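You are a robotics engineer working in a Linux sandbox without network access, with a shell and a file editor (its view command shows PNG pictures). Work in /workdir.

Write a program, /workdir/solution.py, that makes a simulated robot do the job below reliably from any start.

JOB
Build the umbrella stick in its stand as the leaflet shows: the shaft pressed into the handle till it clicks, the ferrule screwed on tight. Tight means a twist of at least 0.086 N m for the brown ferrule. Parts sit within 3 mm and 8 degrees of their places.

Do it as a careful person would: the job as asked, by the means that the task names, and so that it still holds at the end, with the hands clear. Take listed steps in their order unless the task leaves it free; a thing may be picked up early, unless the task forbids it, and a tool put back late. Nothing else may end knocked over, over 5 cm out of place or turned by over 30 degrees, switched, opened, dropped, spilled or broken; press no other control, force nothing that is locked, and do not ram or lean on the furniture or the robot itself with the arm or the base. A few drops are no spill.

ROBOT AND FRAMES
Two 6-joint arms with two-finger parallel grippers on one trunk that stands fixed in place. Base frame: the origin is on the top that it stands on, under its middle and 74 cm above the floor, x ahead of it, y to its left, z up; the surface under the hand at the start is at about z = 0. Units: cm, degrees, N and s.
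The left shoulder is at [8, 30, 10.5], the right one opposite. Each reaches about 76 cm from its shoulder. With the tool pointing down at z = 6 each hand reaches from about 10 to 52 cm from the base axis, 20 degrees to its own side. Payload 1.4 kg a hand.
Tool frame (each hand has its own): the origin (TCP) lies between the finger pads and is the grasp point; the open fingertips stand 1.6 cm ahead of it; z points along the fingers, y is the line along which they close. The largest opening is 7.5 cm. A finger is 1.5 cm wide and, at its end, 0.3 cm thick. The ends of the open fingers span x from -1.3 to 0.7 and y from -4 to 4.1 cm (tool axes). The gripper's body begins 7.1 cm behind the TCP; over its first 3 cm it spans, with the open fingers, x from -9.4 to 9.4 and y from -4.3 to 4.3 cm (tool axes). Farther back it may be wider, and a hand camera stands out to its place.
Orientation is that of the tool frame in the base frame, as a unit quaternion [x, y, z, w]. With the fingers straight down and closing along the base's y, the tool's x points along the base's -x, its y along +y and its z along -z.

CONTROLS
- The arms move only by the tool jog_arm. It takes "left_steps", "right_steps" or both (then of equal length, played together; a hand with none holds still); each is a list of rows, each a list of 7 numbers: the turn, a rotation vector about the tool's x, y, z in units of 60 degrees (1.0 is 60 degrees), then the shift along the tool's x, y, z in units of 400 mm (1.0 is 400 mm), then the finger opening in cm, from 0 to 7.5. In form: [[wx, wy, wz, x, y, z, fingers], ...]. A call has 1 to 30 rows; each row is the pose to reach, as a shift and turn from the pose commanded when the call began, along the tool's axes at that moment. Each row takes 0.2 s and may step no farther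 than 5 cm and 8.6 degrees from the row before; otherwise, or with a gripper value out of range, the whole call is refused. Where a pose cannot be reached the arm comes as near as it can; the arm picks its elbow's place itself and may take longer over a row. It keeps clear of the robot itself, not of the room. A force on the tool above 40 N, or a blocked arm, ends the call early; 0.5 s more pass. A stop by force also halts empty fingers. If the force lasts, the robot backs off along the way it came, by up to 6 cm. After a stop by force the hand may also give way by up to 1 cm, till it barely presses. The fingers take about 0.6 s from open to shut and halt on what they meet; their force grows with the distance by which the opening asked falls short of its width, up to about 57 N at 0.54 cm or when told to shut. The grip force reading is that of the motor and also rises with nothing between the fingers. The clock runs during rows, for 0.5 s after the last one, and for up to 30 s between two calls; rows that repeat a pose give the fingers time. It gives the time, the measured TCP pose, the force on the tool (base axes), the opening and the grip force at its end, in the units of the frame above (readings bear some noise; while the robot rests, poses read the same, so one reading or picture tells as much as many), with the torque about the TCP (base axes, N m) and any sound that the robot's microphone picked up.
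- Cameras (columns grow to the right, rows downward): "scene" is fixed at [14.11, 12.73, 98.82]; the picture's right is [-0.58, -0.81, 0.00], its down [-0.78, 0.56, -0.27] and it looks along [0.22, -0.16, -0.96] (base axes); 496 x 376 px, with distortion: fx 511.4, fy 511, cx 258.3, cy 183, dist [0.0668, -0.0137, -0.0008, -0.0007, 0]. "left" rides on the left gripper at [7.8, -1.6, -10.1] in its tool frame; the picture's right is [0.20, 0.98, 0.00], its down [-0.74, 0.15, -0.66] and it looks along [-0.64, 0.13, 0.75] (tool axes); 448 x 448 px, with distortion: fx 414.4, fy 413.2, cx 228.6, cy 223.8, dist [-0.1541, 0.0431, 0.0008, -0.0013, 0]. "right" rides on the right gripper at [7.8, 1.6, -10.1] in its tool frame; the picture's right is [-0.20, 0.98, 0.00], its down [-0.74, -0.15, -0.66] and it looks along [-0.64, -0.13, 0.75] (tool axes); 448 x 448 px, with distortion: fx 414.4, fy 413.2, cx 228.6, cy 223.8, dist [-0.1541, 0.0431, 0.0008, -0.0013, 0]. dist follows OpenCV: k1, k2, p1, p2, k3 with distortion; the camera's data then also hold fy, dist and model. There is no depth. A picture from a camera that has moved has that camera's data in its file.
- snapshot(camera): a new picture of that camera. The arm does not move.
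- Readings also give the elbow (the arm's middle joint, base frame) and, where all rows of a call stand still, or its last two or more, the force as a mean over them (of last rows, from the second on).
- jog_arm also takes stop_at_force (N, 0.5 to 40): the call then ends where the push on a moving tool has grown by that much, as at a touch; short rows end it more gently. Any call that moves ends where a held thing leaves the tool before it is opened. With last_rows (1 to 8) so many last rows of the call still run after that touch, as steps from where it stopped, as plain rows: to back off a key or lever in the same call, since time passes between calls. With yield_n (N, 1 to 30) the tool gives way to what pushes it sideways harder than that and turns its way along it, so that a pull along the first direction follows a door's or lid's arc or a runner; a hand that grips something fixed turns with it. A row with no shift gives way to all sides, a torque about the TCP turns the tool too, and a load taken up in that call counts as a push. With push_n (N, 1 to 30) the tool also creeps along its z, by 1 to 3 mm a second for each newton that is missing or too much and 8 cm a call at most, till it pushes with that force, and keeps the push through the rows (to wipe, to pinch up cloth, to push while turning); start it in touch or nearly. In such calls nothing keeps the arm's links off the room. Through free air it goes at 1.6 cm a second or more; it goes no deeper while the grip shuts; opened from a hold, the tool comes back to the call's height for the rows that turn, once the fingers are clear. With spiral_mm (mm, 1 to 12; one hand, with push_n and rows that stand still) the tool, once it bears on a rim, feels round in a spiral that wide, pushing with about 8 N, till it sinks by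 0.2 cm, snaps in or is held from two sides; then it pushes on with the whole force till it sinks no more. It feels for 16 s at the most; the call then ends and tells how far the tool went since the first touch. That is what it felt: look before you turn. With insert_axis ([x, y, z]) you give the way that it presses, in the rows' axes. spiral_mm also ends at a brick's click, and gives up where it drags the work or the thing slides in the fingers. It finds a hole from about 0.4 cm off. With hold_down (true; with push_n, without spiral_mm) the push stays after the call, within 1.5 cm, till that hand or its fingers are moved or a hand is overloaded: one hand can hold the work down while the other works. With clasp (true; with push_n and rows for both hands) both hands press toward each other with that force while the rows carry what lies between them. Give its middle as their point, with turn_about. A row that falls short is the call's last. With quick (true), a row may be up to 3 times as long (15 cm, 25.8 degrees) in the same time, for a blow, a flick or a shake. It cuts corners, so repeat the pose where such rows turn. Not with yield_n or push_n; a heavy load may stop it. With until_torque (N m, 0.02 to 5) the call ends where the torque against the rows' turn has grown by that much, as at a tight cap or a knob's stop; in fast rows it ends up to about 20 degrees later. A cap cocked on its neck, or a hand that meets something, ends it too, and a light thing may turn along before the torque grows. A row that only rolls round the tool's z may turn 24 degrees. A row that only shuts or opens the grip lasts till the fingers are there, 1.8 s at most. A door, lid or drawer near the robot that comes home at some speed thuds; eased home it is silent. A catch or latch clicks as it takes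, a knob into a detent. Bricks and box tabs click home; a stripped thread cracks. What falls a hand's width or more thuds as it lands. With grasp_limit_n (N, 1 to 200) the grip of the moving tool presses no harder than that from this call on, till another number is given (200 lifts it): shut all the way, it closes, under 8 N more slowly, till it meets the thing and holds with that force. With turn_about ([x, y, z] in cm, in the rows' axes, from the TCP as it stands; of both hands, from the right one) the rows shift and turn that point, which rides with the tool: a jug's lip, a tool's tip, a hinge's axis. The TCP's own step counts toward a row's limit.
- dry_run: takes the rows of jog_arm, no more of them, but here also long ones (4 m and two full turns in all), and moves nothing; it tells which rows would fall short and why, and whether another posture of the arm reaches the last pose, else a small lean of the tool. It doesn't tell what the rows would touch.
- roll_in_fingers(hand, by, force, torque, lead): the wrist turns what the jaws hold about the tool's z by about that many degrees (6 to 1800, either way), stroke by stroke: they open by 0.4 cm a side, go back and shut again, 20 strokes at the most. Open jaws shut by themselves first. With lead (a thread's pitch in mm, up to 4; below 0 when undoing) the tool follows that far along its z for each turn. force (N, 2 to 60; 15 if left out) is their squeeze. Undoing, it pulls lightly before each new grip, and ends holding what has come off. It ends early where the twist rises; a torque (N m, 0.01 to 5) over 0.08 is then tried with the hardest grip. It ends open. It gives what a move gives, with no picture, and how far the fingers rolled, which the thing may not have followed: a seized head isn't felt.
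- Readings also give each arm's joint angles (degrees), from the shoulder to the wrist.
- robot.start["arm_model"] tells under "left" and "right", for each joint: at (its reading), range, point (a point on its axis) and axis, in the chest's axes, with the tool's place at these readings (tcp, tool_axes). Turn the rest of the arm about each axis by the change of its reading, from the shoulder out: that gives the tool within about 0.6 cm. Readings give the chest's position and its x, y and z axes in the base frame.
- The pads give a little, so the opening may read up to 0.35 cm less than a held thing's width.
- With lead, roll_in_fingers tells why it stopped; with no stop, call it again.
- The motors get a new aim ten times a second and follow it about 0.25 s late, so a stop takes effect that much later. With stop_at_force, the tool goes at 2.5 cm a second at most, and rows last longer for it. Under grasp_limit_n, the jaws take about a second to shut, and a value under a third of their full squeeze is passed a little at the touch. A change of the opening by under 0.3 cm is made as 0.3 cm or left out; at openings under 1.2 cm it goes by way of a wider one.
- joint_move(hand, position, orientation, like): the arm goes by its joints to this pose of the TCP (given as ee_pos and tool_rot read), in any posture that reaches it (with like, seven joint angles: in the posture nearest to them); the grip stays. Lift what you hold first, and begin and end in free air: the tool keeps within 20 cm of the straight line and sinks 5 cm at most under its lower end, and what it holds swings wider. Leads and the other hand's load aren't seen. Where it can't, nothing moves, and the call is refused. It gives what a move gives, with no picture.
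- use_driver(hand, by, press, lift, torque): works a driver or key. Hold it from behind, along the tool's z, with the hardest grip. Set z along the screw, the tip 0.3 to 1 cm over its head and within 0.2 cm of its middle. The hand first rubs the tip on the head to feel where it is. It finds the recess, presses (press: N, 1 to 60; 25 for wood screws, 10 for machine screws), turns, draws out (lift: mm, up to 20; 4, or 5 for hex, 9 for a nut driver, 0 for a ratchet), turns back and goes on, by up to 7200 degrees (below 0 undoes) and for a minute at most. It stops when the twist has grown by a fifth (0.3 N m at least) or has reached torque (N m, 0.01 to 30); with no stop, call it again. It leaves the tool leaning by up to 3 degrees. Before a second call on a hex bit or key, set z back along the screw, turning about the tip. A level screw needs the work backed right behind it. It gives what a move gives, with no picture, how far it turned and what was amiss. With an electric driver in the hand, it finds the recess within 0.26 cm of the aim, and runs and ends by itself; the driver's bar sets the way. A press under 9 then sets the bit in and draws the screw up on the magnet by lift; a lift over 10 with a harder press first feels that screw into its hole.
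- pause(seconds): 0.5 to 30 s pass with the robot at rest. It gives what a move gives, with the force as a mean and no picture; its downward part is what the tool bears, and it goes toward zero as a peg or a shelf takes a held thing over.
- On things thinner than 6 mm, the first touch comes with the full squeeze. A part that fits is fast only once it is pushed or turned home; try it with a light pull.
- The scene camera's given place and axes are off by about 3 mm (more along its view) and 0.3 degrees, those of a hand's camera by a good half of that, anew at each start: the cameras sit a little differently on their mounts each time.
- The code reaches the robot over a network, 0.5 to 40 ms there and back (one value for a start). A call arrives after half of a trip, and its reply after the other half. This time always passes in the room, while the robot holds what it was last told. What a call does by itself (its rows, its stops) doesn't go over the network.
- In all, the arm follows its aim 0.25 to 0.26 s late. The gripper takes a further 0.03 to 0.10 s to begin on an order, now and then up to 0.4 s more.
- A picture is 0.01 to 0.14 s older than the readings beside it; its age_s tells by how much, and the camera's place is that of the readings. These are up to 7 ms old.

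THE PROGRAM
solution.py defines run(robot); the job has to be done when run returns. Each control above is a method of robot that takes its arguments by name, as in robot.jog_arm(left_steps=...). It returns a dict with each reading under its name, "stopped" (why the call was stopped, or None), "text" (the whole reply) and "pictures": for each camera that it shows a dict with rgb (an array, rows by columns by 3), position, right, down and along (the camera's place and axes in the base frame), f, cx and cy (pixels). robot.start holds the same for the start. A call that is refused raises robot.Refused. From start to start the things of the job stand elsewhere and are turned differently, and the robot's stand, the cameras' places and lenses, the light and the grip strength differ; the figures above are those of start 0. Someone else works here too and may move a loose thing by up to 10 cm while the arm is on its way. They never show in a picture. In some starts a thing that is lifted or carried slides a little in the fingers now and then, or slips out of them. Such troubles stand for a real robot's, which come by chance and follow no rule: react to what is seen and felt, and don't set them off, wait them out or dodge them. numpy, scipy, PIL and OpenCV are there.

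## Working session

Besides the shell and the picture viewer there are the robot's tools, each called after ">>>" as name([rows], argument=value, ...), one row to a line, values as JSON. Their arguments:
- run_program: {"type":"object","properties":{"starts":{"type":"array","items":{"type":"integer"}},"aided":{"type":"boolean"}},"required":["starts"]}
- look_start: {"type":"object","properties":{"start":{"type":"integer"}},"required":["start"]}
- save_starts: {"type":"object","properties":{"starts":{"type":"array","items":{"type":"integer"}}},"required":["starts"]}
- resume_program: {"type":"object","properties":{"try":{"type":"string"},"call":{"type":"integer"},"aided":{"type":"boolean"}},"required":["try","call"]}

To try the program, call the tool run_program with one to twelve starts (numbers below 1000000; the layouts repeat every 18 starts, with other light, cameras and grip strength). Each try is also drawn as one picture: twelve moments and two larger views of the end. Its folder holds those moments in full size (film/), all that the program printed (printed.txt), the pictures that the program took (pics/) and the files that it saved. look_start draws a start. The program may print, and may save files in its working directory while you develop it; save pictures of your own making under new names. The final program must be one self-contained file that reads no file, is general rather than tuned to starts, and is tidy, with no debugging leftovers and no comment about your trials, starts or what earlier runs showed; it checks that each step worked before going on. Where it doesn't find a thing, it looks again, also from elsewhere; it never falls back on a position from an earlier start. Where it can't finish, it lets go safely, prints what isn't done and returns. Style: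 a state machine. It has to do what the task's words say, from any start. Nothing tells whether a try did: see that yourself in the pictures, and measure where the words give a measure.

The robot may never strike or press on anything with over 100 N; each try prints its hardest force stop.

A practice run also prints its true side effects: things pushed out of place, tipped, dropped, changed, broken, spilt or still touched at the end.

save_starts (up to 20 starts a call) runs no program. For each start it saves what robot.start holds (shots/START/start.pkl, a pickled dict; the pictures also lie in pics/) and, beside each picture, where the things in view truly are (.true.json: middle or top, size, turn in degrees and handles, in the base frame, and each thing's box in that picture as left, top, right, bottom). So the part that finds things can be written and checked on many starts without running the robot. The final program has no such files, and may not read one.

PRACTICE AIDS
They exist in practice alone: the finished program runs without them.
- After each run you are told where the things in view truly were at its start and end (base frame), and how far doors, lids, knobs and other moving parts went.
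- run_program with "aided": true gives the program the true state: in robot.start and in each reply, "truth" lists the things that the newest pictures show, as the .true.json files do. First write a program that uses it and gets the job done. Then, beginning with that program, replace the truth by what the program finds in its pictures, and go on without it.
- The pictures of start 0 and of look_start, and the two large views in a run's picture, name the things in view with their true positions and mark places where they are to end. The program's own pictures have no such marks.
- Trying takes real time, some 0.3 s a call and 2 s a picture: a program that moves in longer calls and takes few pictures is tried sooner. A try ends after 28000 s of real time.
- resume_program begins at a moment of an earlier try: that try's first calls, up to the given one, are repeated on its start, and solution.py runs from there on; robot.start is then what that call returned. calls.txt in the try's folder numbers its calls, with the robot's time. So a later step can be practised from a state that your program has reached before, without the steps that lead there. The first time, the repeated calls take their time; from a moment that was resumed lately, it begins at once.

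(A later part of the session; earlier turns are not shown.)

```bash
cd /workdir && cat src/a_base.py src/b_shapes.py
```

```text
"""Builds the umbrella stick in its stand.

Lengths are in cm and angles in degrees. A pose is a 4 x 4 matrix; a part's own frame lies in the
middle of its foot, with z up its axis.
"""
import collections
import enum
import functools
import itertools
import time, pickle  #DBG

import cv2
import numpy as np
from scipy.spatial.transform import Rotation

rad, deg = np.radians, np.degrees
norm = np.linalg.norm
UP = np.array([0.0, 0.0, 1.0])


class Trouble(Exception):
    """A step did not work; the state machine decides what to try next."""


# ---------------------------------------------------------------------------------- geometry

def unit(v):
    v = np.asarray(v, float)
    return v / np.maximum(norm(v, axis=-1, keepdims=True), 1e-12)


def spin(axis, angle):
    """Rotation matrices about the x (0), y (1) or z (2) axis."""
    angle = rad(np.asarray(angle, float))
    i, j = (axis + 1) % 3, (axis + 2) % 3
    m = np.zeros(angle.shape + (3, 3))
    m[..., axis, axis] = 1
    m[..., i, i] = m[..., j, j] = np.cos(angle)
    m[..., j, i] = np.sin(angle)
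    m[..., i, j] = -m[..., j, i]
    return m


def turn(vector):
    return cv2.Rodrigues(rad(np.asarray(vector, float)))[0]


def turn_of(matrix):
    return deg(Rotation.from_matrix(matrix).as_rotvec())


def angle_between(a, b):
    return deg(np.arctan2(norm(np.cross(a, b)), np.dot(a, b)))


def swing(a, b):
    """The shortest rotation that takes direction a to direction b."""
    axis = np.cross(a, b)
    if norm(axis) < 1e-9:
        axis = np.cross(a, [0.6, 0.8, 0.0])
    return turn(unit(axis) * angle_between(a, b))


def heading(v):
    return deg(np.arctan2(v[1], v[0]))


def wrap(angle, period=360.0):
    return (angle + period / 2) % period - period / 2


def pose(position=(0, 0, 0), rotation=np.eye(3)):
    m = np.eye(4)
    m[:3, :3], m[:3, 3] = rotation, position
    return m


def inverse(m):
    return pose(-m[:3, :3].T @ m[:3, 3], m[:3, :3].T)


def carry(m, points):
    return np.asarray(points, float) @ m[:3, :3].T + m[:3, 3]


def moved(m, shift=(0, 0, 0), rotation=np.eye(3), about=None):
    """The pose after a turn about a point (its own origin by default) and a shift, in base axes."""
    about = m[:3, 3] if about is None else about
    return pose(about + rotation @ (m[:3, 3] - about) + shift, rotation @ m[:3, :3])


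def blend(a, b, share):
    return moved(a, (b[:3, 3] - a[:3, 3]) * share, turn(turn_of(b[:3, :3] @ a[:3, :3].T) * share))


def leaning(azimuth, lean):
    """Tool axes with the fingers leaning from straight down toward an azimuth, closing level."""
    return spin(2, azimuth) @ spin(1, 180 - lean)


# -------------------------------------------------------------------------------- kinematics

SHOULDER, UPPER_ARM, FOREARM, WRIST, HAND = 2.0, 26.4, (-6.0, 0.0, 24.5), 7.4, (4.4, 0.0, 16.62)
FLEX = np.array([0.0, 0.045, 0.09, 0.3, 1.1, 0.0])      # degrees per N m of the arm's own weight
PLAY = np.array([0.16, 0.05, 0.04, 0.055, 0.08, 0.1])   # between motor and link, either way


class Chain:
    """One arm's joints; the motors' angles differ from the links' by offsets and by flex."""

    def __init__(self, hand, start):
        model = start["arm_model"][hand]
        self.side = 1 if hand == "right" else -1
        self.base = np.round(np.add(start["chest position"], [*model["point"][0][:2], 0]), 1)
        self.low, self.high = np.delete(np.array(model["range"]), 2, 0).T
        self.offset, self.footing = np.zeros(6), np.eye(3)

    def frames(self, q):
        """Tool poses, joint pivots and joint axes for link angles (..., 6)."""
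        q, s = np.asarray(q, float), self.side
        r1 = self.footing @ spin(2, s * q[..., 0])
        r2 = r1 @ spin(1, q[..., 1])
        r3 = r2 @ spin(1, q[..., 2])
        r4 = r3 @ spin(1, q[..., 3])
        r6 = r4 @ spin(0, s * (q[..., 4] - 90)) @ spin(2, s * q[..., 5])
        p2 = self.base + r1[..., 0] * SHOULDER
        p3 = p2 + r2[..., 2] * UPPER_ARM
        p4 = p3 + r3 @ FOREARM
        p5 = p4 + r4[..., 2] * WRIST
        tool = np.zeros(q.shape[:-1] + (4, 4))
        tool[..., :3, :3], tool[..., :3, 3], tool[..., 3, 3] = r6, p5 + r6 @ HAND, 1
        pivots = np.stack([self.base + 0 * p2, p2, p3, p4, p5, p5], -2)
        axes = np.stack([s * r1[..., 2], r1[..., 1], r1[..., 1], r1[..., 1], s * r4[..., 0], s * r6[..., 2]], -2)
        return tool, pivots, axes

    def twists(self, q, point):
        """Shift of a point of the hand, and the hand's turn, per degree of each joint (6 x 6)."""
        _, pivots, axes = self.frames(q)
        return np.vstack([rad(np.cross(axes, point - pivots)).T, axes.T])

    def solve(self, tool):
        """Link angles for a tool pose, or None if it is too far away."""
        w = (tool[:3, 3] - tool[:3, :3] @ HAND - self.base) @ self.footing
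        m = spin(2, -heading(w)) @ self.footing.T @ tool[:3, :3]
        pitch = wrap(deg(np.arctan2(m[0, 2], m[2, 2])) - 130) + 130
        x = np.hypot(w[0], w[1]) - SHOULDER - WRIST * np.sin(rad(pitch))
        z = w[2] - WRIST * np.cos(rad(pitch))
        length = norm(FOREARM)
        cosine = (x * x + z * z - UPPER_ARM ** 2 - length ** 2) / (2 * UPPER_ARM * length)
        if abs(cosine) > 1:
            return None
        bend = np.arccos(cosine)
        q2 = deg(np.arctan2(x, z) - np.arctan2(length * np.sin(bend), UPPER_ARM + length * cosine))
        q3 = deg(bend - np.arctan2(FOREARM[0], FOREARM[2]))
        q5 = 90 - self.side * deg(np.arcsin(np.clip(m[1, 2], -1, 1)))
        return np.array([self.side * heading(w), q2, q3, pitch - q2 - q3, q5, self.side * heading(m[1, 1::-1])])

    def sag(self, q):
        tool, p, axes = self.frames(q)
        weights = np.array([0.0, 1.3, 1.0, 0.45, 0.4, 0.6]) * 0.0981
        centres = np.array([p[0], (p[1] + p[2]) / 2, (p[2] + p[3]) / 2, 0.4 * p[3] + 0.6 * p[4], p[4],
                            p[4] + 7 * tool[:3, 2]])
        levers = np.array([weights[j:] @ (centres[j:] - p[j]) for j in range(6)])
        return FLEX * np.sum(axes * np.cross(levers, -UP), 1)

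    def links(self, motors):
        return motors + self.offset + self.sag(motors)

    def tool(self, motors):
        return self.frames(self.links(motors))[0]

    def motors(self, tool, margin=2.0):
        """Motor angles for a true tool pose, or None if it is out of reach."""
        q = self.solve(tool)
        if q is None:
            return None
        q = q - self.offset - self.sag(q - self.offset)
        return q if self.room(q) >= margin else None

    def room(self, q):
        """How far the joints are from their limits and the elbow from being straight."""
        return min((q - self.low).min(), (self.high - q).min(), q[2] - 12)


# ----------------------------------------------------------------------------------- cameras

class View:
    """A picture with its lens and the pose of its camera."""

    def __init__(self, picture):
        self.rgb = np.ascontiguousarray(picture["rgb"], np.uint8)
        self.height, self.width = self.rgb.shape[:2]
        self.focal = np.array([picture["f"], picture.get("fy", picture["f"])])
        self.centre = np.array([picture["cx"], picture["cy"]]) - 0.5
        self.lens = np.array(picture.get("dist", np.zeros(5)), float)
        axes = np.array([picture["right"], picture["down"], picture["along"]]).T
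        self.pose = pose(picture["position"], Rotation.from_matrix(axes).as_matrix())
        self.arm, self.tools, self.openings = None, {}, {}
        self.tint = np.zeros(3)

    def correct(self, change):
        """Shifts and turns the camera, and with it the hand that it rides on."""
        before, self.pose = self.pose, moved(self.pose, change[:3], turn(change[3:]))
        if self.arm:
            self.tools[self.arm.hand] = self.pose @ inverse(before) @ self.tools[self.arm.hand]

    @property
    def eye(self):
        return self.pose[:3, 3]

    def project(self, points):
        p = (np.asarray(points, float) - self.eye) @ self.pose[:3, :3]
        depth = np.maximum(p[..., 2], 0.01)
        x, y = np.clip(p[..., 0] / depth, -1.2, 1.2), np.clip(p[..., 1] / depth, -1.2, 1.2)
        k1, k2, p1, p2, k3 = self.lens
        r = x * x + y * y
        gain = 1 + r * (k1 + r * (k2 + r * k3))
        bent = [x * gain + 2 * p1 * x * y + p2 * (r + 2 * x * x), y * gain + p1 * (r + 2 * y * y) + 2 * p2 * x * y]
        return np.stack(bent, -1) * self.focal + self.centre

    def rays(self, pixels):
        """Unit directions of pixels in the camera's own axes."""
        matrix = np.array([[self.focal[0], 0, self.centre[0]], [0, self.focal[1], self.centre[1]], [0, 0, 1]])
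        flat = cv2.undistortPoints(np.asarray(pixels, float).reshape(-1, 1, 2), matrix, self.lens)[:, 0]
        return unit(np.c_[flat, np.ones(len(flat))])

    def on_level(self, pixels, z):
        rays = self.rays(pixels) @ self.pose[:3, :3].T
        return self.eye + rays * ((z - self.eye[2]) / np.minimum(rays[:, 2], -1e-3))[:, None]

    def inside(self, pixels, border=3):
        return np.all((pixels >= border) & (pixels <= np.array([self.width, self.height]) - 1 - border), -1)


def sample(image, pixels):
    """Bilinear values of an image at pixels (..., 2)."""
    flat = np.asarray(pixels, np.float32).reshape(-1, 2)
    grid = np.resize(flat, (len(flat) // 1024 + 1, 1024, 2)) if len(flat) else np.zeros((1, 1024, 2), np.float32)
    values = cv2.remap(image, grid, None, cv2.INTER_LINEAR, borderMode=cv2.BORDER_REPLICATE)
    return values.reshape((-1,) + image.shape[2:])[:len(flat)].reshape(np.shape(pixels)[:-1] + image.shape[2:])


# ------------------------------------------------------------------------------------ shapes

def circle(radius, z, corners=32):
    angles = np.arange(corners) * 2 * np.pi / corners
    return np.c_[radius * np.cos(angles), radius * np.sin(angles), np.full(corners, z)]


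def oblong(half_x, half_y, z, rounding=0.0, corners=4):
    """A level rectangle with rounded corners."""
    per = corners // 4
    angles = rad(np.repeat([0, 90, 180, 270], per) + np.tile(np.linspace(0, 90, per) if per > 1 else 45, 4))
    signs = np.repeat([(1, 1), (-1, 1), (-1, -1), (1, -1)], per, 0)
    flat = signs * (half_x - rounding, half_y - rounding) + rounding * np.c_[np.cos(angles), np.sin(angles)]
    return np.c_[flat, np.full(corners, z)]


def lathe(*profile, corners=32):
    """A round solid; its profile of (radius, height) runs outward, up and inward again."""
    return np.array([circle(radius, z, corners) for radius, z in profile])


def crown(radius, *heights):
    """The profile of two flanges on a hub, with a groove between them."""
    radii = 0.685, radius, radius, 0.85, 0.85, radius, radius, 0.685
    return zip(radii, np.repeat(heights, (2, 2, 2, 1, 1)))


def block(half_x, half_y, bottom, top):
    return np.array([oblong(0, 0, bottom), oblong(half_x, half_y, bottom), oblong(half_x, half_y, top), oblong(0, 0, top)])


def blocked(eye, points, quads):
    """Which points lie hidden from the eye behind one of some flat four-sided faces."""
    corners, sights = quads - eye, points - eye
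    normals = np.cross(corners[:, 2] - corners[:, 0], corners[:, 3] - corners[:, 1])
    heights = np.sum(normals * corners.mean(1), 1)
    front = heights < -1e-9
    corners, normals, heights = corners[front], normals[front], heights[front]
    hit = sights @ normals.T * (1 - 0.06 / norm(sights, axis=1, keepdims=True)) < heights
    for k in range(4):
        hit &= sights @ np.cross(corners[:, k - 1], corners[:, k]).T <= 1e-9
    return hit.any(1)


class Shape:
    """A surface made of lofts; a loft is a closed run of rings (rings, corners, 3)."""

    def __init__(self, *lofts):
        self.lofts, quads, edges = lofts, [], []
        for a in lofts:
            b, d = np.roll(a, -1, 1), np.roll(a, -1, 0)
            c = np.roll(b, -1, 0)
            normals = unit(np.cross(c - a, d - b))
            quads.append(np.stack([a, b, c, d], 2).reshape(-1, 4, 3))
            edges.append(np.stack([a, b, normals, np.roll(normals, 1, 0)], 2).reshape(-1, 4, 3))
            edges.append(np.stack([a, d, normals, np.roll(normals, 1, 1)], 2).reshape(-1, 4, 3))
        quads, edges = np.concatenate(quads), np.concatenate(edges)
        self.quads = quads[norm(np.cross(quads[:, 2] - quads[:, 0], quads[:, 3] - quads[:, 1]), axis=1) > 1e-6]
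        self.edges = edges[(norm(edges[:, 1] - edges[:, 0], axis=1) > 1e-6) & (norm(edges[:, 2:], axis=2).min(1) > 0.5)]
        self.points = self.quads.reshape(-1, 3)
        self.height = self.points[:, 2].max()
        self.radius = norm(self.points[:, :2], axis=1).max()
        self.middle = UP * self.height / 2
        size = max(self.radius, 0.6)
        self.balls = np.array([(0, 0, z, size) for z in np.linspace(0, self.height, int(self.height / size) + 3)[1:-1]])

    def outline(self, eye, spacing):
        """Points on the rims and creases that show from an eye, their tangents, and their outward directions."""
        a, b, one, two = self.edges.transpose(1, 0, 2)
        facing = np.sum(one * (eye - a), 1) > 0, np.sum(two * (eye - a), 1) > 0
        rim = facing[0] != facing[1]
        chosen = np.flatnonzero(rim | facing[0] & (np.sum(one * two, 1) < 0.77))
        lengths = norm(np.cross((b - a)[chosen], unit(eye - a[chosen])), axis=1)
        ends = np.cumsum(lengths)
        marks = np.linspace(0, ends[-1], int(np.clip(ends[-1] / spacing, 24, 500)), endpoint=False) + 1e-4
        k = np.searchsorted(ends, marks)
        share, k = ((ends[k] - marks) / lengths[k])[:, None], chosen[k]
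        points, outward = a[k] + share * (b - a)[k], unit(one[k] + two[k])
        seen = ~blocked(eye, points + 0.02 * outward, self.quads)
        return points[seen], unit(b - a)[k][seen], outward[seen], rim[k][seen]

    def skin(self, eye, count):
        """Points spread over the surface that shows from an eye."""
        q, random = self.quads, np.random.default_rng(0)
        areas = np.maximum(np.sum(np.cross(q[:, 2] - q[:, 0], q[:, 3] - q[:, 1]) * unit(eye - q[:, 0]), 1), 0)
        q = q[np.searchsorted(np.cumsum(areas), (np.arange(count) + 0.5) / count * areas.sum())]
        u, v = random.random((2, count, 1))
        points = (1 - v) * (q[:, 0] + u * (q[:, 1] - q[:, 0])) + v * (q[:, 3] + u * (q[:, 2] - q[:, 3]))
        return points[~blocked(eye, points, self.quads)]


FINGER = ((-7.2, -9.4, 0.85, 2.6), (-5.5, -9.0, 0.8, 2.5), (-3.9, -5.63, 0.64, 1.85), (0.1, -1.9, 0.61, 0.55),
          (1.66, -0.54, 0.62, 0.3))        # sections along the tool's z: z, from x, to x, thickness


def finger_lofts(opening, margin=0.0, sections=FINGER):
    rings = [oblong((front - back) / 2 + margin, thick / 2 + margin, z + margin * (z > 1))
             + [(front + back) / 2, (opening + thick) / 2, 0] for z, back, front, thick in sections]
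    finger = np.array([rings[0].mean(0) + 0 * rings[0], *rings, rings[-1].mean(0) + 0 * rings[0]])
    return finger, (finger * [1, -1, 1])[:, ::-1]


@functools.lru_cache(None)
def finger_quads(opening, margin):
    """The faces of a gripper's fingers and body in its tool frame, a little too large."""
    body = block(5.2, 4.4, -10, -6.9) - [4.3, 0, 0], block(3, 3, -20, -10) - [4.4, 0, 0]
    return Shape(*finger_lofts(opening, margin), *body).quads


SHAPES = {
    "stand": Shape(block(4.2, 5.0, 0, 0.8),
                   np.array([oblong(h, h, z) for h, z in ((2.34, 0.8), (2.34, 3.25), (1.73, 3.25), (1.55, 2.95), (1.55, 0.8))])),
    "board": Shape(block(10, 6.25, 0, 0.9)),
    "holder": Shape(lathe((0, 0), (1.2, 0), (1.2, 3.0), (0, 3.0))),
    "handle": Shape(np.array([oblong(0, 0, 0, 0, 32), oblong(1.3, 1.3, 0, 0.65, 32), oblong(1.5, 1.5, 0.4, 0.75, 32),
                              oblong(1.5, 1.5, 5.0, 0.75, 32), oblong(1.35, 1.35, 5.6, 0.7, 32),
                              circle(0.42, 5.6), circle(0.42, 2.6), circle(0, 2.6)])),
    "shaft": Shape(lathe((0, 0), (0.385, 0), (0.385, 13.4), (0.29, 13.4), (0.29, 17.5), (0, 17.5), corners=24)),
    "cup": Shape(lathe((0.43, 0), (1.3, 0), (1.62, 0.36), (1.84, 0.68), (1.9, 0.9), (1.9, 1.8), (1.68, 1.8), (1.68, 1.0),
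                       (1.2, 0.27), (0.43, 0.27))),
    "spring": Shape(lathe((0, 0), (0.6, 0), (0.6, 2.6), (0, 2.6))),
    "runner": Shape(lathe((0.44, 0), (0.68, 0), (0.68, 0.15), (0.54, 0.45), (0.54, 1.3), (0.685, 1.57),
                          *crown(1.11, 3.45, 3.67, 3.9, 4.23, 4.4), (0.44, 4.4))),
    "sleeve": Shape(lathe((0.44, 0), (0.68, 0), (0.68, 2.2), (0.44, 2.2))),
    "notch": Shape(lathe((0.32, 0), (0.685, 0), *crown(1.17, 0.5, 0.71, 0.935, 1.2, 1.3), (0.32, 1.3))),
    "washer": Shape(lathe((0.33, 0), (1.4, 0), (1.4, 0.3), (0.33, 0.3))),
    "rosette": Shape(lathe((0.33, 0), (1.86, 0), (1.86, 0.3), (0.33, 0.3))),
    "cap": Shape(lathe((0.32, 0), (1.6, 0), (1.6, 0.36), (1.42, 0.58), (1.15, 0.71), (0.8, 0.8), (0.32, 0.84))),
    "ferrule": Shape(lathe((0, 0), (0.795, 0), (0.795, 1.8), (0.66, 2.8), (0.5, 3.6), (0.4, 3.8), (0, 3.8))),
}
```

```bash
cd /workdir && cat src/d_calib.py src/e_fit.py
```

```text
# --------------------------------------------------------------------------- self-calibration

# Where the tool goes (x, y toward its own side, z) and how it is turned (azimuth inward, lean, bank, roll).
CALIBRATION_POSES = [(30, 20, 27, 35, 40, 0, 0), (40, 16, 26, 10, 45, 22, -10), (42, 4, 27, 5, 48, -15, 15),
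                     (33, -3, 26, 10, 38, 10, 0), (36, 7, 15, 20, 20, -18, -12), (40, 12, 13, 40, 35, 15, 12),
                     (27, 3, 15, 5, 15, 0, 0), (26, 10, 22, 0, 30, -20, 0), (38, 0, 17, 35, 45, 0, -15)]


def calibration_tour(rig, arm):
    side, views = arm.chain.side, []
    for x, y, z, azimuth, lean, bank, roll in CALIBRATION_POSES:
        rotation = spin(2, side * azimuth) @ spin(0, side * bank) @ spin(1, 180 - lean) @ spin(2, side * roll)
        for lift in (0, 4, 8, 12):
            goal = arm.chain.motors(pose([x, -side * y, z + lift], rotation @ spin(1, -1.5 * lift)))
            if goal is not None and rig.clearance(arm, goal, TRAVEL_FLOOR) > 2:
                rig.travel(arm, goal)
                views.append(rig.snapshot(arm))
                break
    return views


def match_views(views):
    """Pairs of rays that show the same spot, for each pair of views."""
    sift, found = cv2.SIFT_create(900, contrastThreshold=0.02, enable_precise_upscale=True), []
    for view in views:
        mask = np.full((view.height, view.width), 255, np.uint8)
        for quad in view.project(carry(view.tools[view.arm.hand], finger_quads(OPEN, 0.5)[:40])):
            cv2.fillConvexPoly(mask, quad.astype(np.int32), 0)
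        mask[-view.height // 6:] = 0
        spots, marks = sift.detectAndCompute(cv2.cvtColor(view.rgb, cv2.COLOR_RGB2GRAY), mask)
        found.append((view.rays([spot.pt for spot in spots]), marks) if len(spots) > 20 else None)
    pairs = []
    for i, j in itertools.combinations(range(len(views)), 2):
        if found[i] is None or found[j] is None or norm(views[i].eye - views[j].eye) < 3:
            continue
        best = np.array([(a.queryIdx, a.trainIdx) for a, b in cv2.BFMatcher().knnMatch(found[i][1], found[j][1], k=2)
                         if a.distance < 0.7 * b.distance
                         and norm(found[i][0][a.queryIdx] - found[j][0][a.trainIdx]) > 0.01])
        if len(best) >= 15:
            a, b = found[i][0][best[:, 0]], found[j][0][best[:, 1]]
            good = cv2.findEssentialMat(a[:, :2] / a[:, 2:], b[:, :2] / b[:, 2:], np.eye(3), cv2.RANSAC, 0.999, 0.0025)[1]
            if good is not None and good.sum() >= 12:
                pairs.append((i, j, a[good[:, 0] > 0], b[good[:, 0] > 0]))
    return pairs


def adjust_arms(arms, views, pairs):
    """Finds the joint offsets and camera mounts with which all matched rays meet. Returns the spots."""
    doubt = np.r_[np.tile(np.repeat([4.0, 0.17], 6), 2), np.tile(0.5 * PLAY + 0.01, len(views))]
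    x, mounts = np.zeros(len(doubt)), [arm.mount for arm in arms]
    for step in range(16):
        for k, arm in enumerate(arms):
            own = x[12 * k:]
            arm.chain.offset, arm.mount = own[:6].copy(), moved(mounts[k], own[6:9], turn(own[9:12]))
        effects = np.zeros((len(views), 6, len(x)))
        for i, view in enumerate(views):
            k, jitter, chain = 12 * arms.index(view.arm), slice(24 + 6 * i, 30 + 6 * i), view.arm.chain
            links = chain.links(view.motors) + view.slack + x[jitter]
            tool = chain.frames(links)[0]
            view.pose, view.tools[view.arm.hand] = tool @ view.arm.mount, tool
            effects[i, :, k:k + 6] = effects[i, :, jitter] = chain.twists(links, view.eye)
            effects[i, :3, k + 6:k + 9] = effects[i, 3:, k + 9:k + 12] = tool[:3, :3]
        normal, slope, spots = np.diag(doubt ** -2.0), x / doubt ** 2, []
        for i, j, a, b in pairs:
            a, b, base = a @ views[i].pose[:3, :3].T, b @ views[j].pose[:3, :3].T, views[j].eye - views[i].eye
            across, turn_a, turn_b = np.cross(a, b), np.cross(a, np.cross(b, base)), np.cross(b, np.cross(base, a))
            scale = views[i].focal[0] / np.sqrt((turn_a ** 2 + turn_b ** 2).sum(1))
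            miss = across @ base * scale
            weight = 1 / (1 + (miss / max(0.5, 40 * 0.6 ** step)) ** 2)
            rows = np.c_[-across, rad(turn_a), across, rad(turn_b)] * scale[:, None]
            effect = np.vstack([effects[i], effects[j]])
            normal += effect.T @ (rows.T @ (rows * weight[:, None])) @ effect
            slope += effect.T @ (rows.T @ (miss * weight))
            depth = (np.cross(base, b) * across).sum(1) / (across ** 2).sum(1)
            spots.append((views[i].eye + a * depth[:, None])[(abs(miss) < 0.5) & (norm(across, axis=1) > 0.15)])
        x -= np.linalg.solve(normal, slope)
    return np.vstack(spots)


def level_arms(arms, views, fixtures):
    """Tilts and lifts both arms' footing so that their cameras see the stand and the boards lie on the table."""
    seen, shift = [], np.zeros(3)
    for fixture in fixtures:
        expected, fixture.place = fixture.place[:3, 3], moved(fixture.place, shift)
        locate(views, fixture, (3.5, 3.5, 1.5) if not seen else (2, 2, 1.5))
        good = locate(views, fixture, (0.6, 0.6, 0.6))[1]
        shift = shift if seen else fixture.place[:3, 3] - expected
        if len(good) >= 2:
            fit(good, {fixture: [0.5, 0.5, 0.5, 1.5, 1.5, 3]}, spreads=(5, 4, 3, 2, 1.4, 1))
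            seen.append(carry(fixture.place, oblong(*fixture.shape.points[:, :2].max(0), 0)))
    if not seen:
        raise Trouble("the hand cameras saw neither the stand nor a board")
    middle = np.vstack(seen).mean(0)
    normal = np.linalg.svd(np.vstack(seen) - middle)[2][2]
    change = moved(np.eye(4), -UP * middle[2], swing(normal * np.sign(normal[2]), UP), middle)
    for arm in arms:
        arm.chain.base, arm.chain.footing = carry(change, arm.chain.base), change[:3, :3] @ arm.chain.footing
    for view in views:
        view.pose, view.tools = change @ view.pose, {hand: change @ tool for hand, tool in view.tools.items()}
    for fixture in fixtures:
        place = change @ fixture.place
        fixture.place = pose(place[:3, 3] * [1, 1, 0], spin(2, heading(place[:3, 0])))
    return change


def find_leaflet(spots, random):
    """The frame of the leaflet's face (z toward the robot, x level) and half its width, or None."""
    spots = spots[(spots[:, 2] > 3) & (spots[:, 0] > 42) & (spots[:, 0] < 80)]
    if len(spots) < 100:
        return None
    trios = spots[random.integers(len(spots), size=(150, 3))]
    normals = unit(np.cross(trios[:, 1] - trios[:, 0], trios[:, 2] - trios[:, 0]))
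    near = (abs(spots @ normals.T - np.sum(trios[:, 0] * normals, 1)) < 0.4) & (norm(normals, axis=1) > 0.5)
    face = spots[near[:, near.sum(0).argmax()]]
    normal = np.linalg.svd(face - face.mean(0), full_matrices=False)[2][2]
    normal *= -np.sign(normal[0])
    level = unit(np.cross(UP, normal))
    low, high = np.percentile((face - face.mean(0)) @ level, [0.3, 99.7])
    return pose(face.mean(0) + level * (low + high) / 2, np.c_[level, np.cross(normal, level), normal]), (high - low) / 2 + 5


# ------------------------------------------------------------------- fitting shapes to pictures

class Thing:
    """Something with a known shape; its place is in the base frame, or in the tool frame of its holder."""

    def __init__(self, name, place, holder=None, shape=None):
        self.name, self.shape = name, shape or SHAPES[name]
        self.place, self.holder = place, holder

    def at(self, place):
        return Thing(self.name, place, self.holder, self.shape)

    def frame(self, view):
        return view.tools[self.holder.hand] if self.holder else np.eye(4)

    def seen_at(self, view):
        return self.frame(view) @ self.place


@functools.lru_cache(6)
def gradients(view):
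    """A picture's slopes to the right and downward, and how large they are from grain alone."""
    smooth = cv2.GaussianBlur((view.rgb / np.float32(128)) ** 1.4, (0, 0), 0.7)
    gain = 2.5 / (cv2.GaussianBlur(smooth.mean(2), (0, 0), 6)[..., None] + 0.04) ** 0.6
    dx, dy = cv2.Scharr(smooth, -1, 1, 0) * gain, cv2.Scharr(smooth, -1, 0, 1) * gain
    return dx, dy, max(float(np.percentile(norm(dx[::2, ::2], axis=2), 45)), 0.6)


def ribbing(view, thing):
    """How much each pixel of a hand picture looks like the turns of a coil about a thing's axis, from 0 to 1."""
    foot, top = view.project(carry(thing.seen_at(view), [0 * UP, UP]))
    size, length = (view.width, view.height), int(np.clip(0.4 * norm(top - foot), 4, 20)) // 2 * 2 + 1
    level = cv2.getRotationMatrix2D(tuple(foot), heading(top - foot), 1.0)
    grey = np.log(cv2.GaussianBlur(view.rgb.astype(np.float32).mean(2), (0, 0), 0.7) + 30)
    slope = cv2.Sobel(cv2.warpAffine(grey, level, size, borderMode=cv2.BORDER_REPLICATE), -1, 1, 0) / 8
    rises, falls = (cv2.dilate(np.maximum(way * slope, 0), np.ones((1, length))) for way in (1, -1))
    ribs = cv2.erode(np.minimum(rises, falls), np.ones((1, length - 2))) ** 2
    ribs /= ribs + max(0.012 ** 2, 9 * np.percentile(slope ** 2, 60))
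    return cv2.warpAffine(ribs, level, size, flags=cv2.WARP_INVERSE_MAP | cv2.INTER_LINEAR)


def in_sight(view, points, screens=()):
    """Which points lie in the picture and behind no hand and no other thing."""
    quads = [carry(view.tools[hand], finger_quads(round(opening, 1), 0.1 if view.arm and view.arm.hand == hand else 0.18))
             for hand, opening in view.openings.items()]
    quads += [carry(thing.seen_at(view), thing.shape.quads) for thing in screens]
    return view.inside(view.project(points)) & ~blocked(view.eye, points, np.concatenate(quads))


def contour(view, thing, screens=(), spacing=2.5):
    """The edges that a thing should show: points, pixels, outward normals, and which are rims."""
    place = thing.seen_at(view)
    eye = carry(inverse(place), view.eye)
    points, tangents, outward, rim = thing.shape.outline(eye, spacing * norm(eye - thing.shape.middle) / view.focal[0])
    points, tangents, outward = carry(place, points), tangents @ place[:3, :3].T, outward @ place[:3, :3].T
    pixels = view.project(points)
    normals = unit(view.project(points + 0.01 * tangents) - pixels)[:, ::-1] * [1, -1]
    normals *= np.where(np.sum(normals * (view.project(points + 0.01 * outward) - pixels), 1) < 0, -1, 1)[:, None]
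    seen = in_sight(view, points, screens)
    return points[seen], pixels[seen], normals[seen], rim[seen]


def edge_peaks(view, thing, pixels, normals, reach):
    """Offsets and strengths (n, k) of the edges that the picture has along each normal of a thing."""
    offsets = np.arange(-reach, reach + 0.1, 0.5)
    along = normals[:, None, None, ::-1] * [1, -1] * np.array([-1.3, 0, 1.3])[:, None]
    spots = pixels[:, None, None] + normals[:, None, None] * offsets[:, None, None] + along
    *slopes, grain = gradients(view)
    if thing.name == "spring" and thing.holder:
        ribs = cv2.GaussianBlur(ribbing(view, thing), (0, 0), 1.0)
        slopes, grain = [cv2.Scharr(ribs, -1, *way)[..., None] for way in ((1, 0), (0, 1))], 1.0
    dx, dy = (sample(slope, spots).mean(2) for slope in slopes)
    across = norm(dx * normals[:, None, :1] + dy * normals[:, None, 1:], axis=2)
    lengthwise = norm(dy * normals[:, None, :1] - dx * normals[:, None, 1:], axis=2)
    before, here, after = across[:, :-2], across[:, 1:-1], across[:, 2:]
    finer = 0.25 * (after - before) / np.maximum(2 * here - before - after, 1e-6)
    clean = np.maximum(here - 0.8 * lengthwise[:, 1:-1] - grain, 0)
    return offsets[1:-1] + np.clip(finer, -0.3, 0.3), (here > before) * (here >= after) * clean / (clean + 4 * grain)


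def fit(views, doubts, screens=(), spreads=(3.0, 2.0, 1.4, 1.0, 0.8), keep=True):
    """Moves things and cameras until the things' edges lie on those in the pictures.

    `doubts` gives, for each thing and view, how far it may shift along and turn about each axis.
    Returns for each thing and view the share of its edges that were found, and their number.
    """
    things = [item for item in doubts if isinstance(item, Thing)]
    items = things + list(views)
    doubt = np.concatenate([np.broadcast_to(doubts.get(item, 1e-4), 6) for item in items])
    total, support = np.zeros(len(doubt)), {}
    before = [(view.pose, dict(view.tools)) for view in views]
    for spread in spreads:
        rows, offsets, strengths = [], [], []
        for (j, view), (i, thing) in itertools.product(enumerate(views, len(things)), enumerate(things)):
            others = [other for other in (*things, *screens) if other is not thing]
            points, pixels, normals, rim = contour(view, thing, others)
            support[thing, view] = 0.0, len(points)
            if len(points) < 6:
                continue
            offset, strength = edge_peaks(view, thing, pixels, normals, 2 * spread + 1.5)
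            pull = np.stack([np.sum((view.project(points + 0.01 * e) - pixels) * normals, 1) / 0.01 for e in np.eye(3)], 1)
            row, axes = np.zeros((len(points), len(doubt))), thing.frame(view)[:3, :3]
            arms = points - carry(thing.seen_at(view), thing.shape.middle)
            row[:, 6 * i:6 * i + 6] = np.c_[pull @ axes, rad(np.cross(arms, pull)) @ axes]
            if thing.holder is None or thing.holder is not view.arm:
                row[:, 6 * j:6 * j + 6] = -np.c_[pull, rad(np.cross(points - view.eye, pull))]
            rows.append(row), offsets.append(offset), strengths.append(strength)
            support[thing, view] = np.mean(np.max(strength * (abs(offset) < 1.3), 1)[rim]) if rim.any() else 0.0, len(points)
        if not rows:
            break
        rows, offsets, strengths = map(np.concatenate, (rows, offsets, strengths))
        step = np.zeros(len(doubt))
        for _ in range(5):
            weights = strengths ** 2 * np.exp(-0.5 * ((offsets - (rows @ step)[:, None]) / spread) ** 2)
            sums = weights.sum(1) + 1e-9
            weighted = rows * (sums / (sums + 0.15))[:, None]
            step = np.linalg.solve(weighted.T @ rows + np.diag(doubt ** -2.0),
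                                   weighted.T @ ((weights * offsets).sum(1) / sums) - total / doubt ** 2)
        total += step
        for item, change in zip(items, step.reshape(-1, 6)):
            if isinstance(item, Thing):
                item.place = moved(item.place, change[:3], turn(change[3:]), carry(item.place, item.shape.middle))
            else:
                item.correct(change)
    if not keep:
        for view, old in zip(views, before):
            view.pose, view.tools = old
    return support
```

```bash
cd /workdir && cat src/g_bench.py
```

```text
# ------------------------------------------------------------------------ what lies on the table

PEGS = np.array([(x, y, 0.9) for x in (-6.5, 0, 6.5) for y in (-3, 3)])
BOARDS = ("board 1", "board 2")
DISCS = ("washer", "rosette", "cap")
SEARCH_ORDER = ("handle", "rosette", "washer", "cup", "ferrule", "cap", "runner", "notch", "sleeve", "spring")
PARKING = [(22, 44, 26, -42, 30), (34, -8, 27, 40, 45)]     # x, y toward its own side, z, azimuth inward, lean


def footprint(thing):
    """The upright obstacles that cover a thing."""
    place, points = thing.place, carry(thing.place, thing.shape.points)
    top = points[:, 2].max()
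    if thing.name == "stand":
        return [prism(place, (4.2, 5.0), top=0.9), prism(place, (2.34, 2.34), top=top)]
    if thing.name == "board":
        return [prism(place, (10, 6.25), top=top)] + [prism(pose(p), radius=0.4, top=2.2) for p in carry(place, PEGS)]
    centre, size, yaw = cv2.minAreaRect(points[:, :2].astype(np.float32))
    radius = min(size) / 2 * (1.0 if place[2, 2] > 0.7 and thing.name != "handle" else 0.4)
    return [prism(pose([*centre, 0], spin(2, yaw)), np.array(size) / 2 - radius, radius, top)]


class Bench:
    """The things on the table, and the looking that keeps this knowledge fresh."""

    def __init__(self, rig):
        self.rig = rig
        self.things, self.views, self.scenes, self.tried = {}, [], [], []
        self.clutter = np.zeros((0, 3))

    def note(self, key, thing):
        self.things[key] = thing
        self.rig.obstacles[key] = footprint(thing)

    def forget(self, key):
        self.things.pop(key, None), self.rig.obstacles.pop(key, None)

    @property
    def boards(self):
        return [thing for thing in self.things.values() if thing.name == "board"]

    def support(self, name, point):
        """The height at which a thing rests at a point of the table."""
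        for fixture in self.things.values():
            local = carry(inverse(fixture.place), point)[:2]
            if fixture.name == "stand" and np.all(abs(local) < (4.2, 5.0)):
                return 0.8
            if fixture.name == "board" and np.all(abs(local) < (10, 6.25)):
                return 1.9 if name in DISCS and norm(PEGS[:, :2] - local, axis=1).min() < 1.3 else 0.9
        return 0.0

    def lies_flat(self, thing):
        """Whether a disc lies on something that leaves no room under its rim."""
        if thing.name not in DISCS or tilt_of(thing) > 20 or self.is_mounted(thing):
            return False
        return self.support(thing.name, thing.place[:3, 3]) < 1.5

    def is_mounted(self, thing):
        return bool(norm((thing.place - self.things["stand"].place)[:2, 3]) < 1.5 and tilt_of(thing) < 20)

    def screens(self, name, point):
        """The known things that may hide part of something at a point."""
        return [thing for key, thing in self.things.items()
                if key != name and thing.name != "board" and norm((thing.place[:3, 3] - point)[:2]) < 9]

    def open_table(self, points, margin=0.0):
        """Which points lie in front of the leaflet and beside the robot."""
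        free = prism_distance(points * [1, 1, 0], self.rig.obstacles["robot"]).min(1) > margin
        if self.rig.wall is not None:
            local = carry(inverse(self.rig.wall[0]), points * [1, 1, 0])
            free &= (local[:, 2] > margin) | (abs(local[:, 0]) > self.rig.wall[1] - 2)
        return free

    # -- looking

    def park(self, arm, place=PARKING[0]):
        x, y, z, azimuth, lean = place
        side = arm.chain.side
        self.rig.travel(arm, arm.chain.motors(pose([x, -side * y, z], leaning(side * azimuth, lean))))

    def hidden(self, view, points):
        return np.any([shadowed(view, points, balls) for balls in view.balls], 0)

    def scene(self):
        view = self.rig.snapshot()
        view.balls = [self.covering(arm) for arm in self.rig.arms]
        return view

    def covering(self, arm):
        centres, radii = arm.balls(arm.q)
        return np.vstack([centres[0], arm.chain.base + np.outer([-8, -3, 3], UP)]), np.r_[radii + 0.5, 4.5, 5, 6]

    def overview(self):
        """Scene pictures that together show the whole table; what was seen before no longer counts."""
        for arm in self.rig.arms:
            self.park(arm)
        self.views, self.scenes, self.tried = [], [self.scene()], []
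        grid = np.mgrid[10:50:2, -26:35:2, 0:1].reshape(3, -1).T
        for arm, balls in zip(self.rig.arms, self.scenes[0].balls):
            if shadowed(self.scenes[0], grid, balls).mean() > 0.05:
                self.park(arm, PARKING[1])
                self.scenes.append(self.scene())
                self.park(arm)

    def vantage(self, arm, point, bearing, lean, distance, partner=None, screens=(), margin=2.0):
        """Motor angles that give a camera a free sight of a point, near a wished bearing, lean and distance."""
        options = np.mgrid[-90:91:15, 0:61:12, 0:10:3, -18:10:9].reshape(4, -1).T
        costs = np.sum(((options - (0, lean, 0, -9)) / (25, 20, 4, 14)) ** 2, 1)
        quads = [carry(thing.place, thing.shape.quads) for thing in screens]
        for (swerve, tilt, extra, dip), cost in zip(options[np.argsort(costs)], np.sort(costs)[:700]):
            camera = pose(rotation=leaning(bearing + swerve, tilt)) @ arm.mount
            eye = point - (distance + extra) * camera[:3, :3] @ spin(0, -dip)[:, 2]
            goal = arm.chain.motors(pose(eye - camera[:3, 3], leaning(bearing + swerve, tilt)), 3.0)
            if (goal is not None and self.rig.clearance(arm, goal, 4.0, partner=partner) > margin
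                    and not (quads and blocked(eye, point[None], np.concatenate(quads))[0])):
                return cost, goal
        return np.inf, None

    def sightings(self, point, count=3):
        """The stored hand pictures that show a point best, from different sides."""
        ring = point + circle(1.5, 0, 6)
        views = [view for view in self.views if norm(view.eye - point) < 38 and view.eye[2] > 0.4 * norm(view.eye - point)
                 and in_sight(view, ring).all()]
        chosen = []
        for view in sorted(views, key=lambda view: norm(view.eye - point)):
            if all(angle_between(view.eye - point, other.eye - point) > 18 for other in chosen):
                chosen.append(view)
        return chosen[:count]

    def look(self, point, distance=22.0, lean=5):
        """Takes one more hand picture of a point, from a new side."""
        taken = [heading(point - view.eye) for view in self.sightings(point, 9)]
        taken += [bearing for spot, bearing in self.tried if norm(spot - point) < 3]
        options = []
        for arm in self.rig.arms:
            radial = heading(point - arm.chain.base)
            for bearing in radial + np.array([0, -50, 50]):
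                if all(abs(wrap(bearing - other)) > 30 for other in taken):
                    cost, goal = self.vantage(arm, point, bearing, lean, distance, self.parked(self.rig.other(arm)))
                    options.append((cost + 2 * self.is_parked(arm) + abs(bearing - radial) / 50, goal, arm, bearing))
        _, goal, arm, bearing = min(options, key=lambda option: option[0], default=[None] * 4)
        if goal is not None:
            self.tried.append((point, bearing))
            self.park(self.rig.other(arm))
            self.rig.travel(arm, goal)
            self.views.append(self.rig.snapshot(arm))
        return goal is not None

    def parked(self, arm):
        x, y, z, azimuth, lean = PARKING[0]
        return arm.chain.motors(pose([x, -arm.chain.side * y, z], leaning(arm.chain.side * azimuth, lean)))

    def is_parked(self, arm):
        return abs(arm.q - self.parked(arm)).max() < 4

    # -- finding

    def find_fixture(self, name):
        """Finds the stand or a peg board in the scene pictures, away from those that are known."""
        known = [thing.place[:2, 3] for thing in self.things.values() if thing.name in ("stand", "board")]

        def allowed(points):
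            return np.all([points[:, 0] < 50, abs(points[:, 1]) < 32, *(norm(points[:, :2] - p, axis=1) > 9 for p in known)], 0)

        options = [(score, thing, view) for view in self.scenes for score, thing in hunt(view, name, allowed, lambda *_: 0.0, True, 3)]
        score, thing, view = max(options, key=lambda option: option[0], default=(0, None, None))
        self.rig.log("fixture", name, round(score, 2), thing and thing.place[:3, 3])  #DBG
        if score < 0.15:
            raise Trouble(f"the {name} is not to be seen")
        fit([view], {thing: [1, 1, 1e-3, 1e-3, 1e-3, 5]})
        return thing

    def find_fixtures(self):
        self.rig.tints["scene"] = table_tint(self.scenes)
        for view in self.scenes:
            view.tint = self.rig.tints["scene"]
        self.things.clear()
        for key in ("stand", *BOARDS):
            self.note(key, self.find_fixture(key.split()[0]))

    def follow_boards(self):
        """Notes where a board that was moved lies now, and moves along what it carries."""
        for key in BOARDS:
            before = self.things[key]
            if max(locate([view], before.at(before.place), (0.5, 0.5, 0))[0] for view in self.scenes) > 0.25:
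                continue
            del self.things[key]
            try:
                now = self.find_fixture("board").place
            finally:
                self.things[key] = before
            turned = spin(2, wrap(heading(now[:3, 0]) - heading(before.place[:3, 0]), 180))
            change = moved(before.place, now[:3, 3] - before.place[:3, 3], turned) @ inverse(before.place)
            for name, thing in list(self.things.items()):
                if np.all(abs(carry(inverse(before.place), thing.place[:3, 3])[:2]) < (10, 6.25)):
                    self.note(name, thing.at(change @ thing.place))

    def calibrate(self):
        """Learns where the hands and cameras truly are. The shaft may stand anywhere on a board meanwhile."""
        rig, fixtures = self.rig, list(self.things.values())
        rig.obstacles["shaft"] = [prism(board.place, (6.5, 3), 1.0, 18.6) for board in self.boards]
        for arm in rig.arms:
            self.park(rig.other(arm))
            self.views += calibration_tour(rig, arm)
            for fixture in fixtures:
                point = middle_of(fixture)
                goal = self.vantage(arm, point, heading(point - arm.chain.base), 5, 25)[1]
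                if goal is not None:
                    rig.travel(arm, goal)
                    self.views.append(rig.snapshot(arm))
        spots = adjust_arms(rig.arms, self.views, match_views(self.views))
        for arm in rig.arms:
            own = [view for view in self.views if view.arm is arm]
            rig.tints[arm.hand] = table_tint(own) * [1, 1, 0]
            for view in own:
                view.tint = rig.tints[arm.hand]
        change = level_arms(rig.arms, self.views, fixtures)
        rig.log("calibrated", len(self.views), len(spots), [arm.chain.offset for arm in rig.arms], turn_of(change[:3, :3]), [f.place[:2, 3] for f in fixtures])  #DBG
        rig.wall = find_leaflet(carry(change, spots), rig.random)
        for key, fixture in list(self.things.items()):
            self.note(key, fixture)
        view, given = self.scenes[0], self.scenes[0].pose
        fit([view], {view: [0.5, 0.5, 0.5, 0.4, 0.4, 1.5], **{Thing(f.name, f.place): 1e-3 for f in fixtures}},
            spreads=(6, 4, 3, 2, 1.4, 1))
        rig.scene_error = view.pose @ inverse(given) @ rig.scene_error
        for other in self.scenes:
            other.pose = view.pose

    def find_holder(self):
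        """Finds the peg in which the shaft stands; returns whether there is one."""
        options = []
        for point in np.vstack([carry(board.place, PEGS) for board in self.boards]):
            holder, shaft = Thing("holder", pose(point)), Thing("shaft", pose(point))
            views = [view for view in self.views + self.scenes if norm(view.eye - point) < 48 or not view.arm]
            options.append((locate(views, holder, (0.3, 0.3, 0.1))[0] * locate(views, shaft, (0.3, 0.3, 0), [holder])[0], point))
        self.rig.log("holder", np.sqrt(sorted(o[0] for o in options)[::-1][:4]))  #DBG
        for _, point in sorted(options, key=lambda option: -option[0])[:4]:
            holder, shaft = Thing("holder", pose(point)), Thing("shaft", pose(point))
            while len(self.sightings(point + 3 * UP)) < 2 and self.look(point + 3 * UP, 24):
                pass
            views = self.sightings(point + 3 * UP)
            score = locate(views, holder, (0.4, 0.4, 0.2))[0] * locate(views, shaft, (0.4, 0.4, 0), [holder])[0]
            self.rig.log("holder", point, len(views), np.sqrt(score).round(2), holder.place[:3, 3] - point, shaft.place[:3, 3] - point)  #DBG
            if score > 0.2 ** 2:
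                self.note("holder", Thing("holder", pose(point)))
                self.note("shaft", shaft)
                return True
        return False

    def hints(self, name, pictures):
        """Places where pictures hint at a part, the likeliest first."""
        claimed = [p for key, thing in self.things.items() if key != name and thing.name != "board"
                   for p in footprint(thing)[-1:]]
        found = []
        for view in pictures:
            def allowed(points):
                free = self.open_table(points) & (prism_distance(points * [1, 1, 0], claimed).min(1) > 0.2)
                return free & (in_sight(view, points) if view.arm else ~self.hidden(view, points))

            found += hunt(view, name, allowed, self.support, count=3 if view.arm else 7)
        distinct = []
        for score, thing in sorted(found, key=lambda option: -option[0]):
            if score > 0.12 and all(norm(middle_of(thing) - point) > 2 for _, point in distinct):
                distinct.append((score, middle_of(thing)))
        return distinct

    def verify(self, name, point, eager):
        """How well a part at a point explains the hand pictures; if eager, takes those that are missing."""
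        for _ in range(3):
            if len(self.sightings(point)) >= 2 or not eager or not self.look(point):
                break
        views = self.sightings(point)
        if not views:
            return 0.0, None
        score, thing = examine(views, name, point, self.support, self.screens(name, point))
        self.rig.log("  verify", name, point, len(views), round(score, 2), middle_of(thing), thing.place[:3, 2])  #DBG
        if name == "handle" and score > 0.35 and tilt_of(thing) > 20:
            self.find_hole(thing)
        return score, thing

    def find_hole(self, handle):
        """Looks at an end of the handle, and turns its frame over if the hole is at the other end than was thought."""
        over = handle.place @ pose(2 * handle.shape.middle, spin(0, 180))
        ends = [place @ pose(2 * handle.shape.middle) for place in (handle.place, over)]
        for _ in range(5):
            options = [(angle_between(view.eye - end[:3, 3], end[:3, 2]), k, view) for k, end in enumerate(ends)
                       for view in self.views if norm(view.eye - end[:3, 3]) < 40 and in_sight(view, carry(end, circle(1, 0, 8))).all()]
            angle, k, view = min(options, key=lambda option: option[0], default=(90, 0, None))
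            if angle < 68:
                seen = handle.at(handle.place)
                locate([view], seen, (0.6, 0.6, 0.6))
                face = moved(ends[k], seen.place[:3, 3] - handle.place[:3, 3])
                light = [sample(shades(view), view.project(carry(face, circle(radius, 0))))[:, 2] for radius in (0.1, 0.3, 0.5, 0.9)]
                self.rig.log("hole", k, angle, np.median(light[3]) - np.min(light[:3]))  #DBG
                if (np.median(light[3]) - np.min(light[:3]) > 0.3) == (k == 1):
                    handle.place = over
                return
            self.look(middle_of(handle), 24, 30)

    def find(self, name, pictures):
        """Looks for a part wherever some pictures hint at it, and notes it if it is there."""
        hints, best, where = self.hints(name, pictures)[:7], 0.0, None
        self.rig.log("hints", name, [(round(float(s), 2), p[:2].round(0)) for s, p in hints])  #DBG
        for likelihood, point in hints:
            if likelihood < 0.9 * best * hints[0][0]:
                break
            score, thing = self.verify(name, point, best < SURE + 0.1)
            if score > best:
                best, where = score, thing
        if where is not None and len(self.sightings(middle_of(where))) < 2:
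            best, where = self.verify(name, middle_of(where), True)
        if best > 0.35:
            self.note(name, where)
        return best > 0.35

    def sweep(self, name):
        """Looks for a part with the hands' cameras, patch by patch of the table."""
        for y, xs in zip((0, 16, 30, -16, -30), itertools.cycle([(16, 32, 48), (48, 32, 16)])):
            for x in xs:
                if self.look(np.array([x, y, 1.0]), 30) and self.find(name, self.views[-1:]):
                    return True
        return False

    def find_clutter(self):
        """Notes whatever else the scene pictures show on the table as low obstacles."""
        (x0, y0), (x1, y1) = WORK_AREA
        grid = np.mgrid[x0:x1:1.5, y0:y1:1.5, 1:2].reshape(3, -1).T
        known = [p for thing in self.things.values() for p in footprint(thing)]
        grid = grid[self.open_table(grid, 1.0) & (prism_distance(grid * [1, 1, 0], known).min(1) > 1.5)]
        taken = np.zeros(len(grid), bool)
        for view in self.scenes:
            pixels, mask = view.project(grid), np.ones((view.height, view.width), np.uint8)
            for thing in self.things.values():
                cv2.fillConvexPoly(mask, cv2.convexHull(view.project(carry(thing.place, thing.shape.points)).astype(np.int32)), 0)
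            wood = sample(cv2.blur(layers(view, "table")[..., 3], (3, 3)), pixels)
            taken |= (wood < 0.35) & (sample(cv2.erode(mask, np.ones((7, 7))), pixels) > 0) & view.inside(pixels) & ~self.hidden(view, grid)
        self.clutter = grid[taken & (prism_distance(grid * [1, 1, 0], self.rig.obstacles["robot"]).min(1) > 3)]

    def mind_clutter(self, point):
        near = self.clutter[norm(self.clutter - point, axis=1) < 16]
        self.rig.obstacles["clutter"] = [prism(pose(cell), radius=1.3, top=2.8) for cell in near]
```

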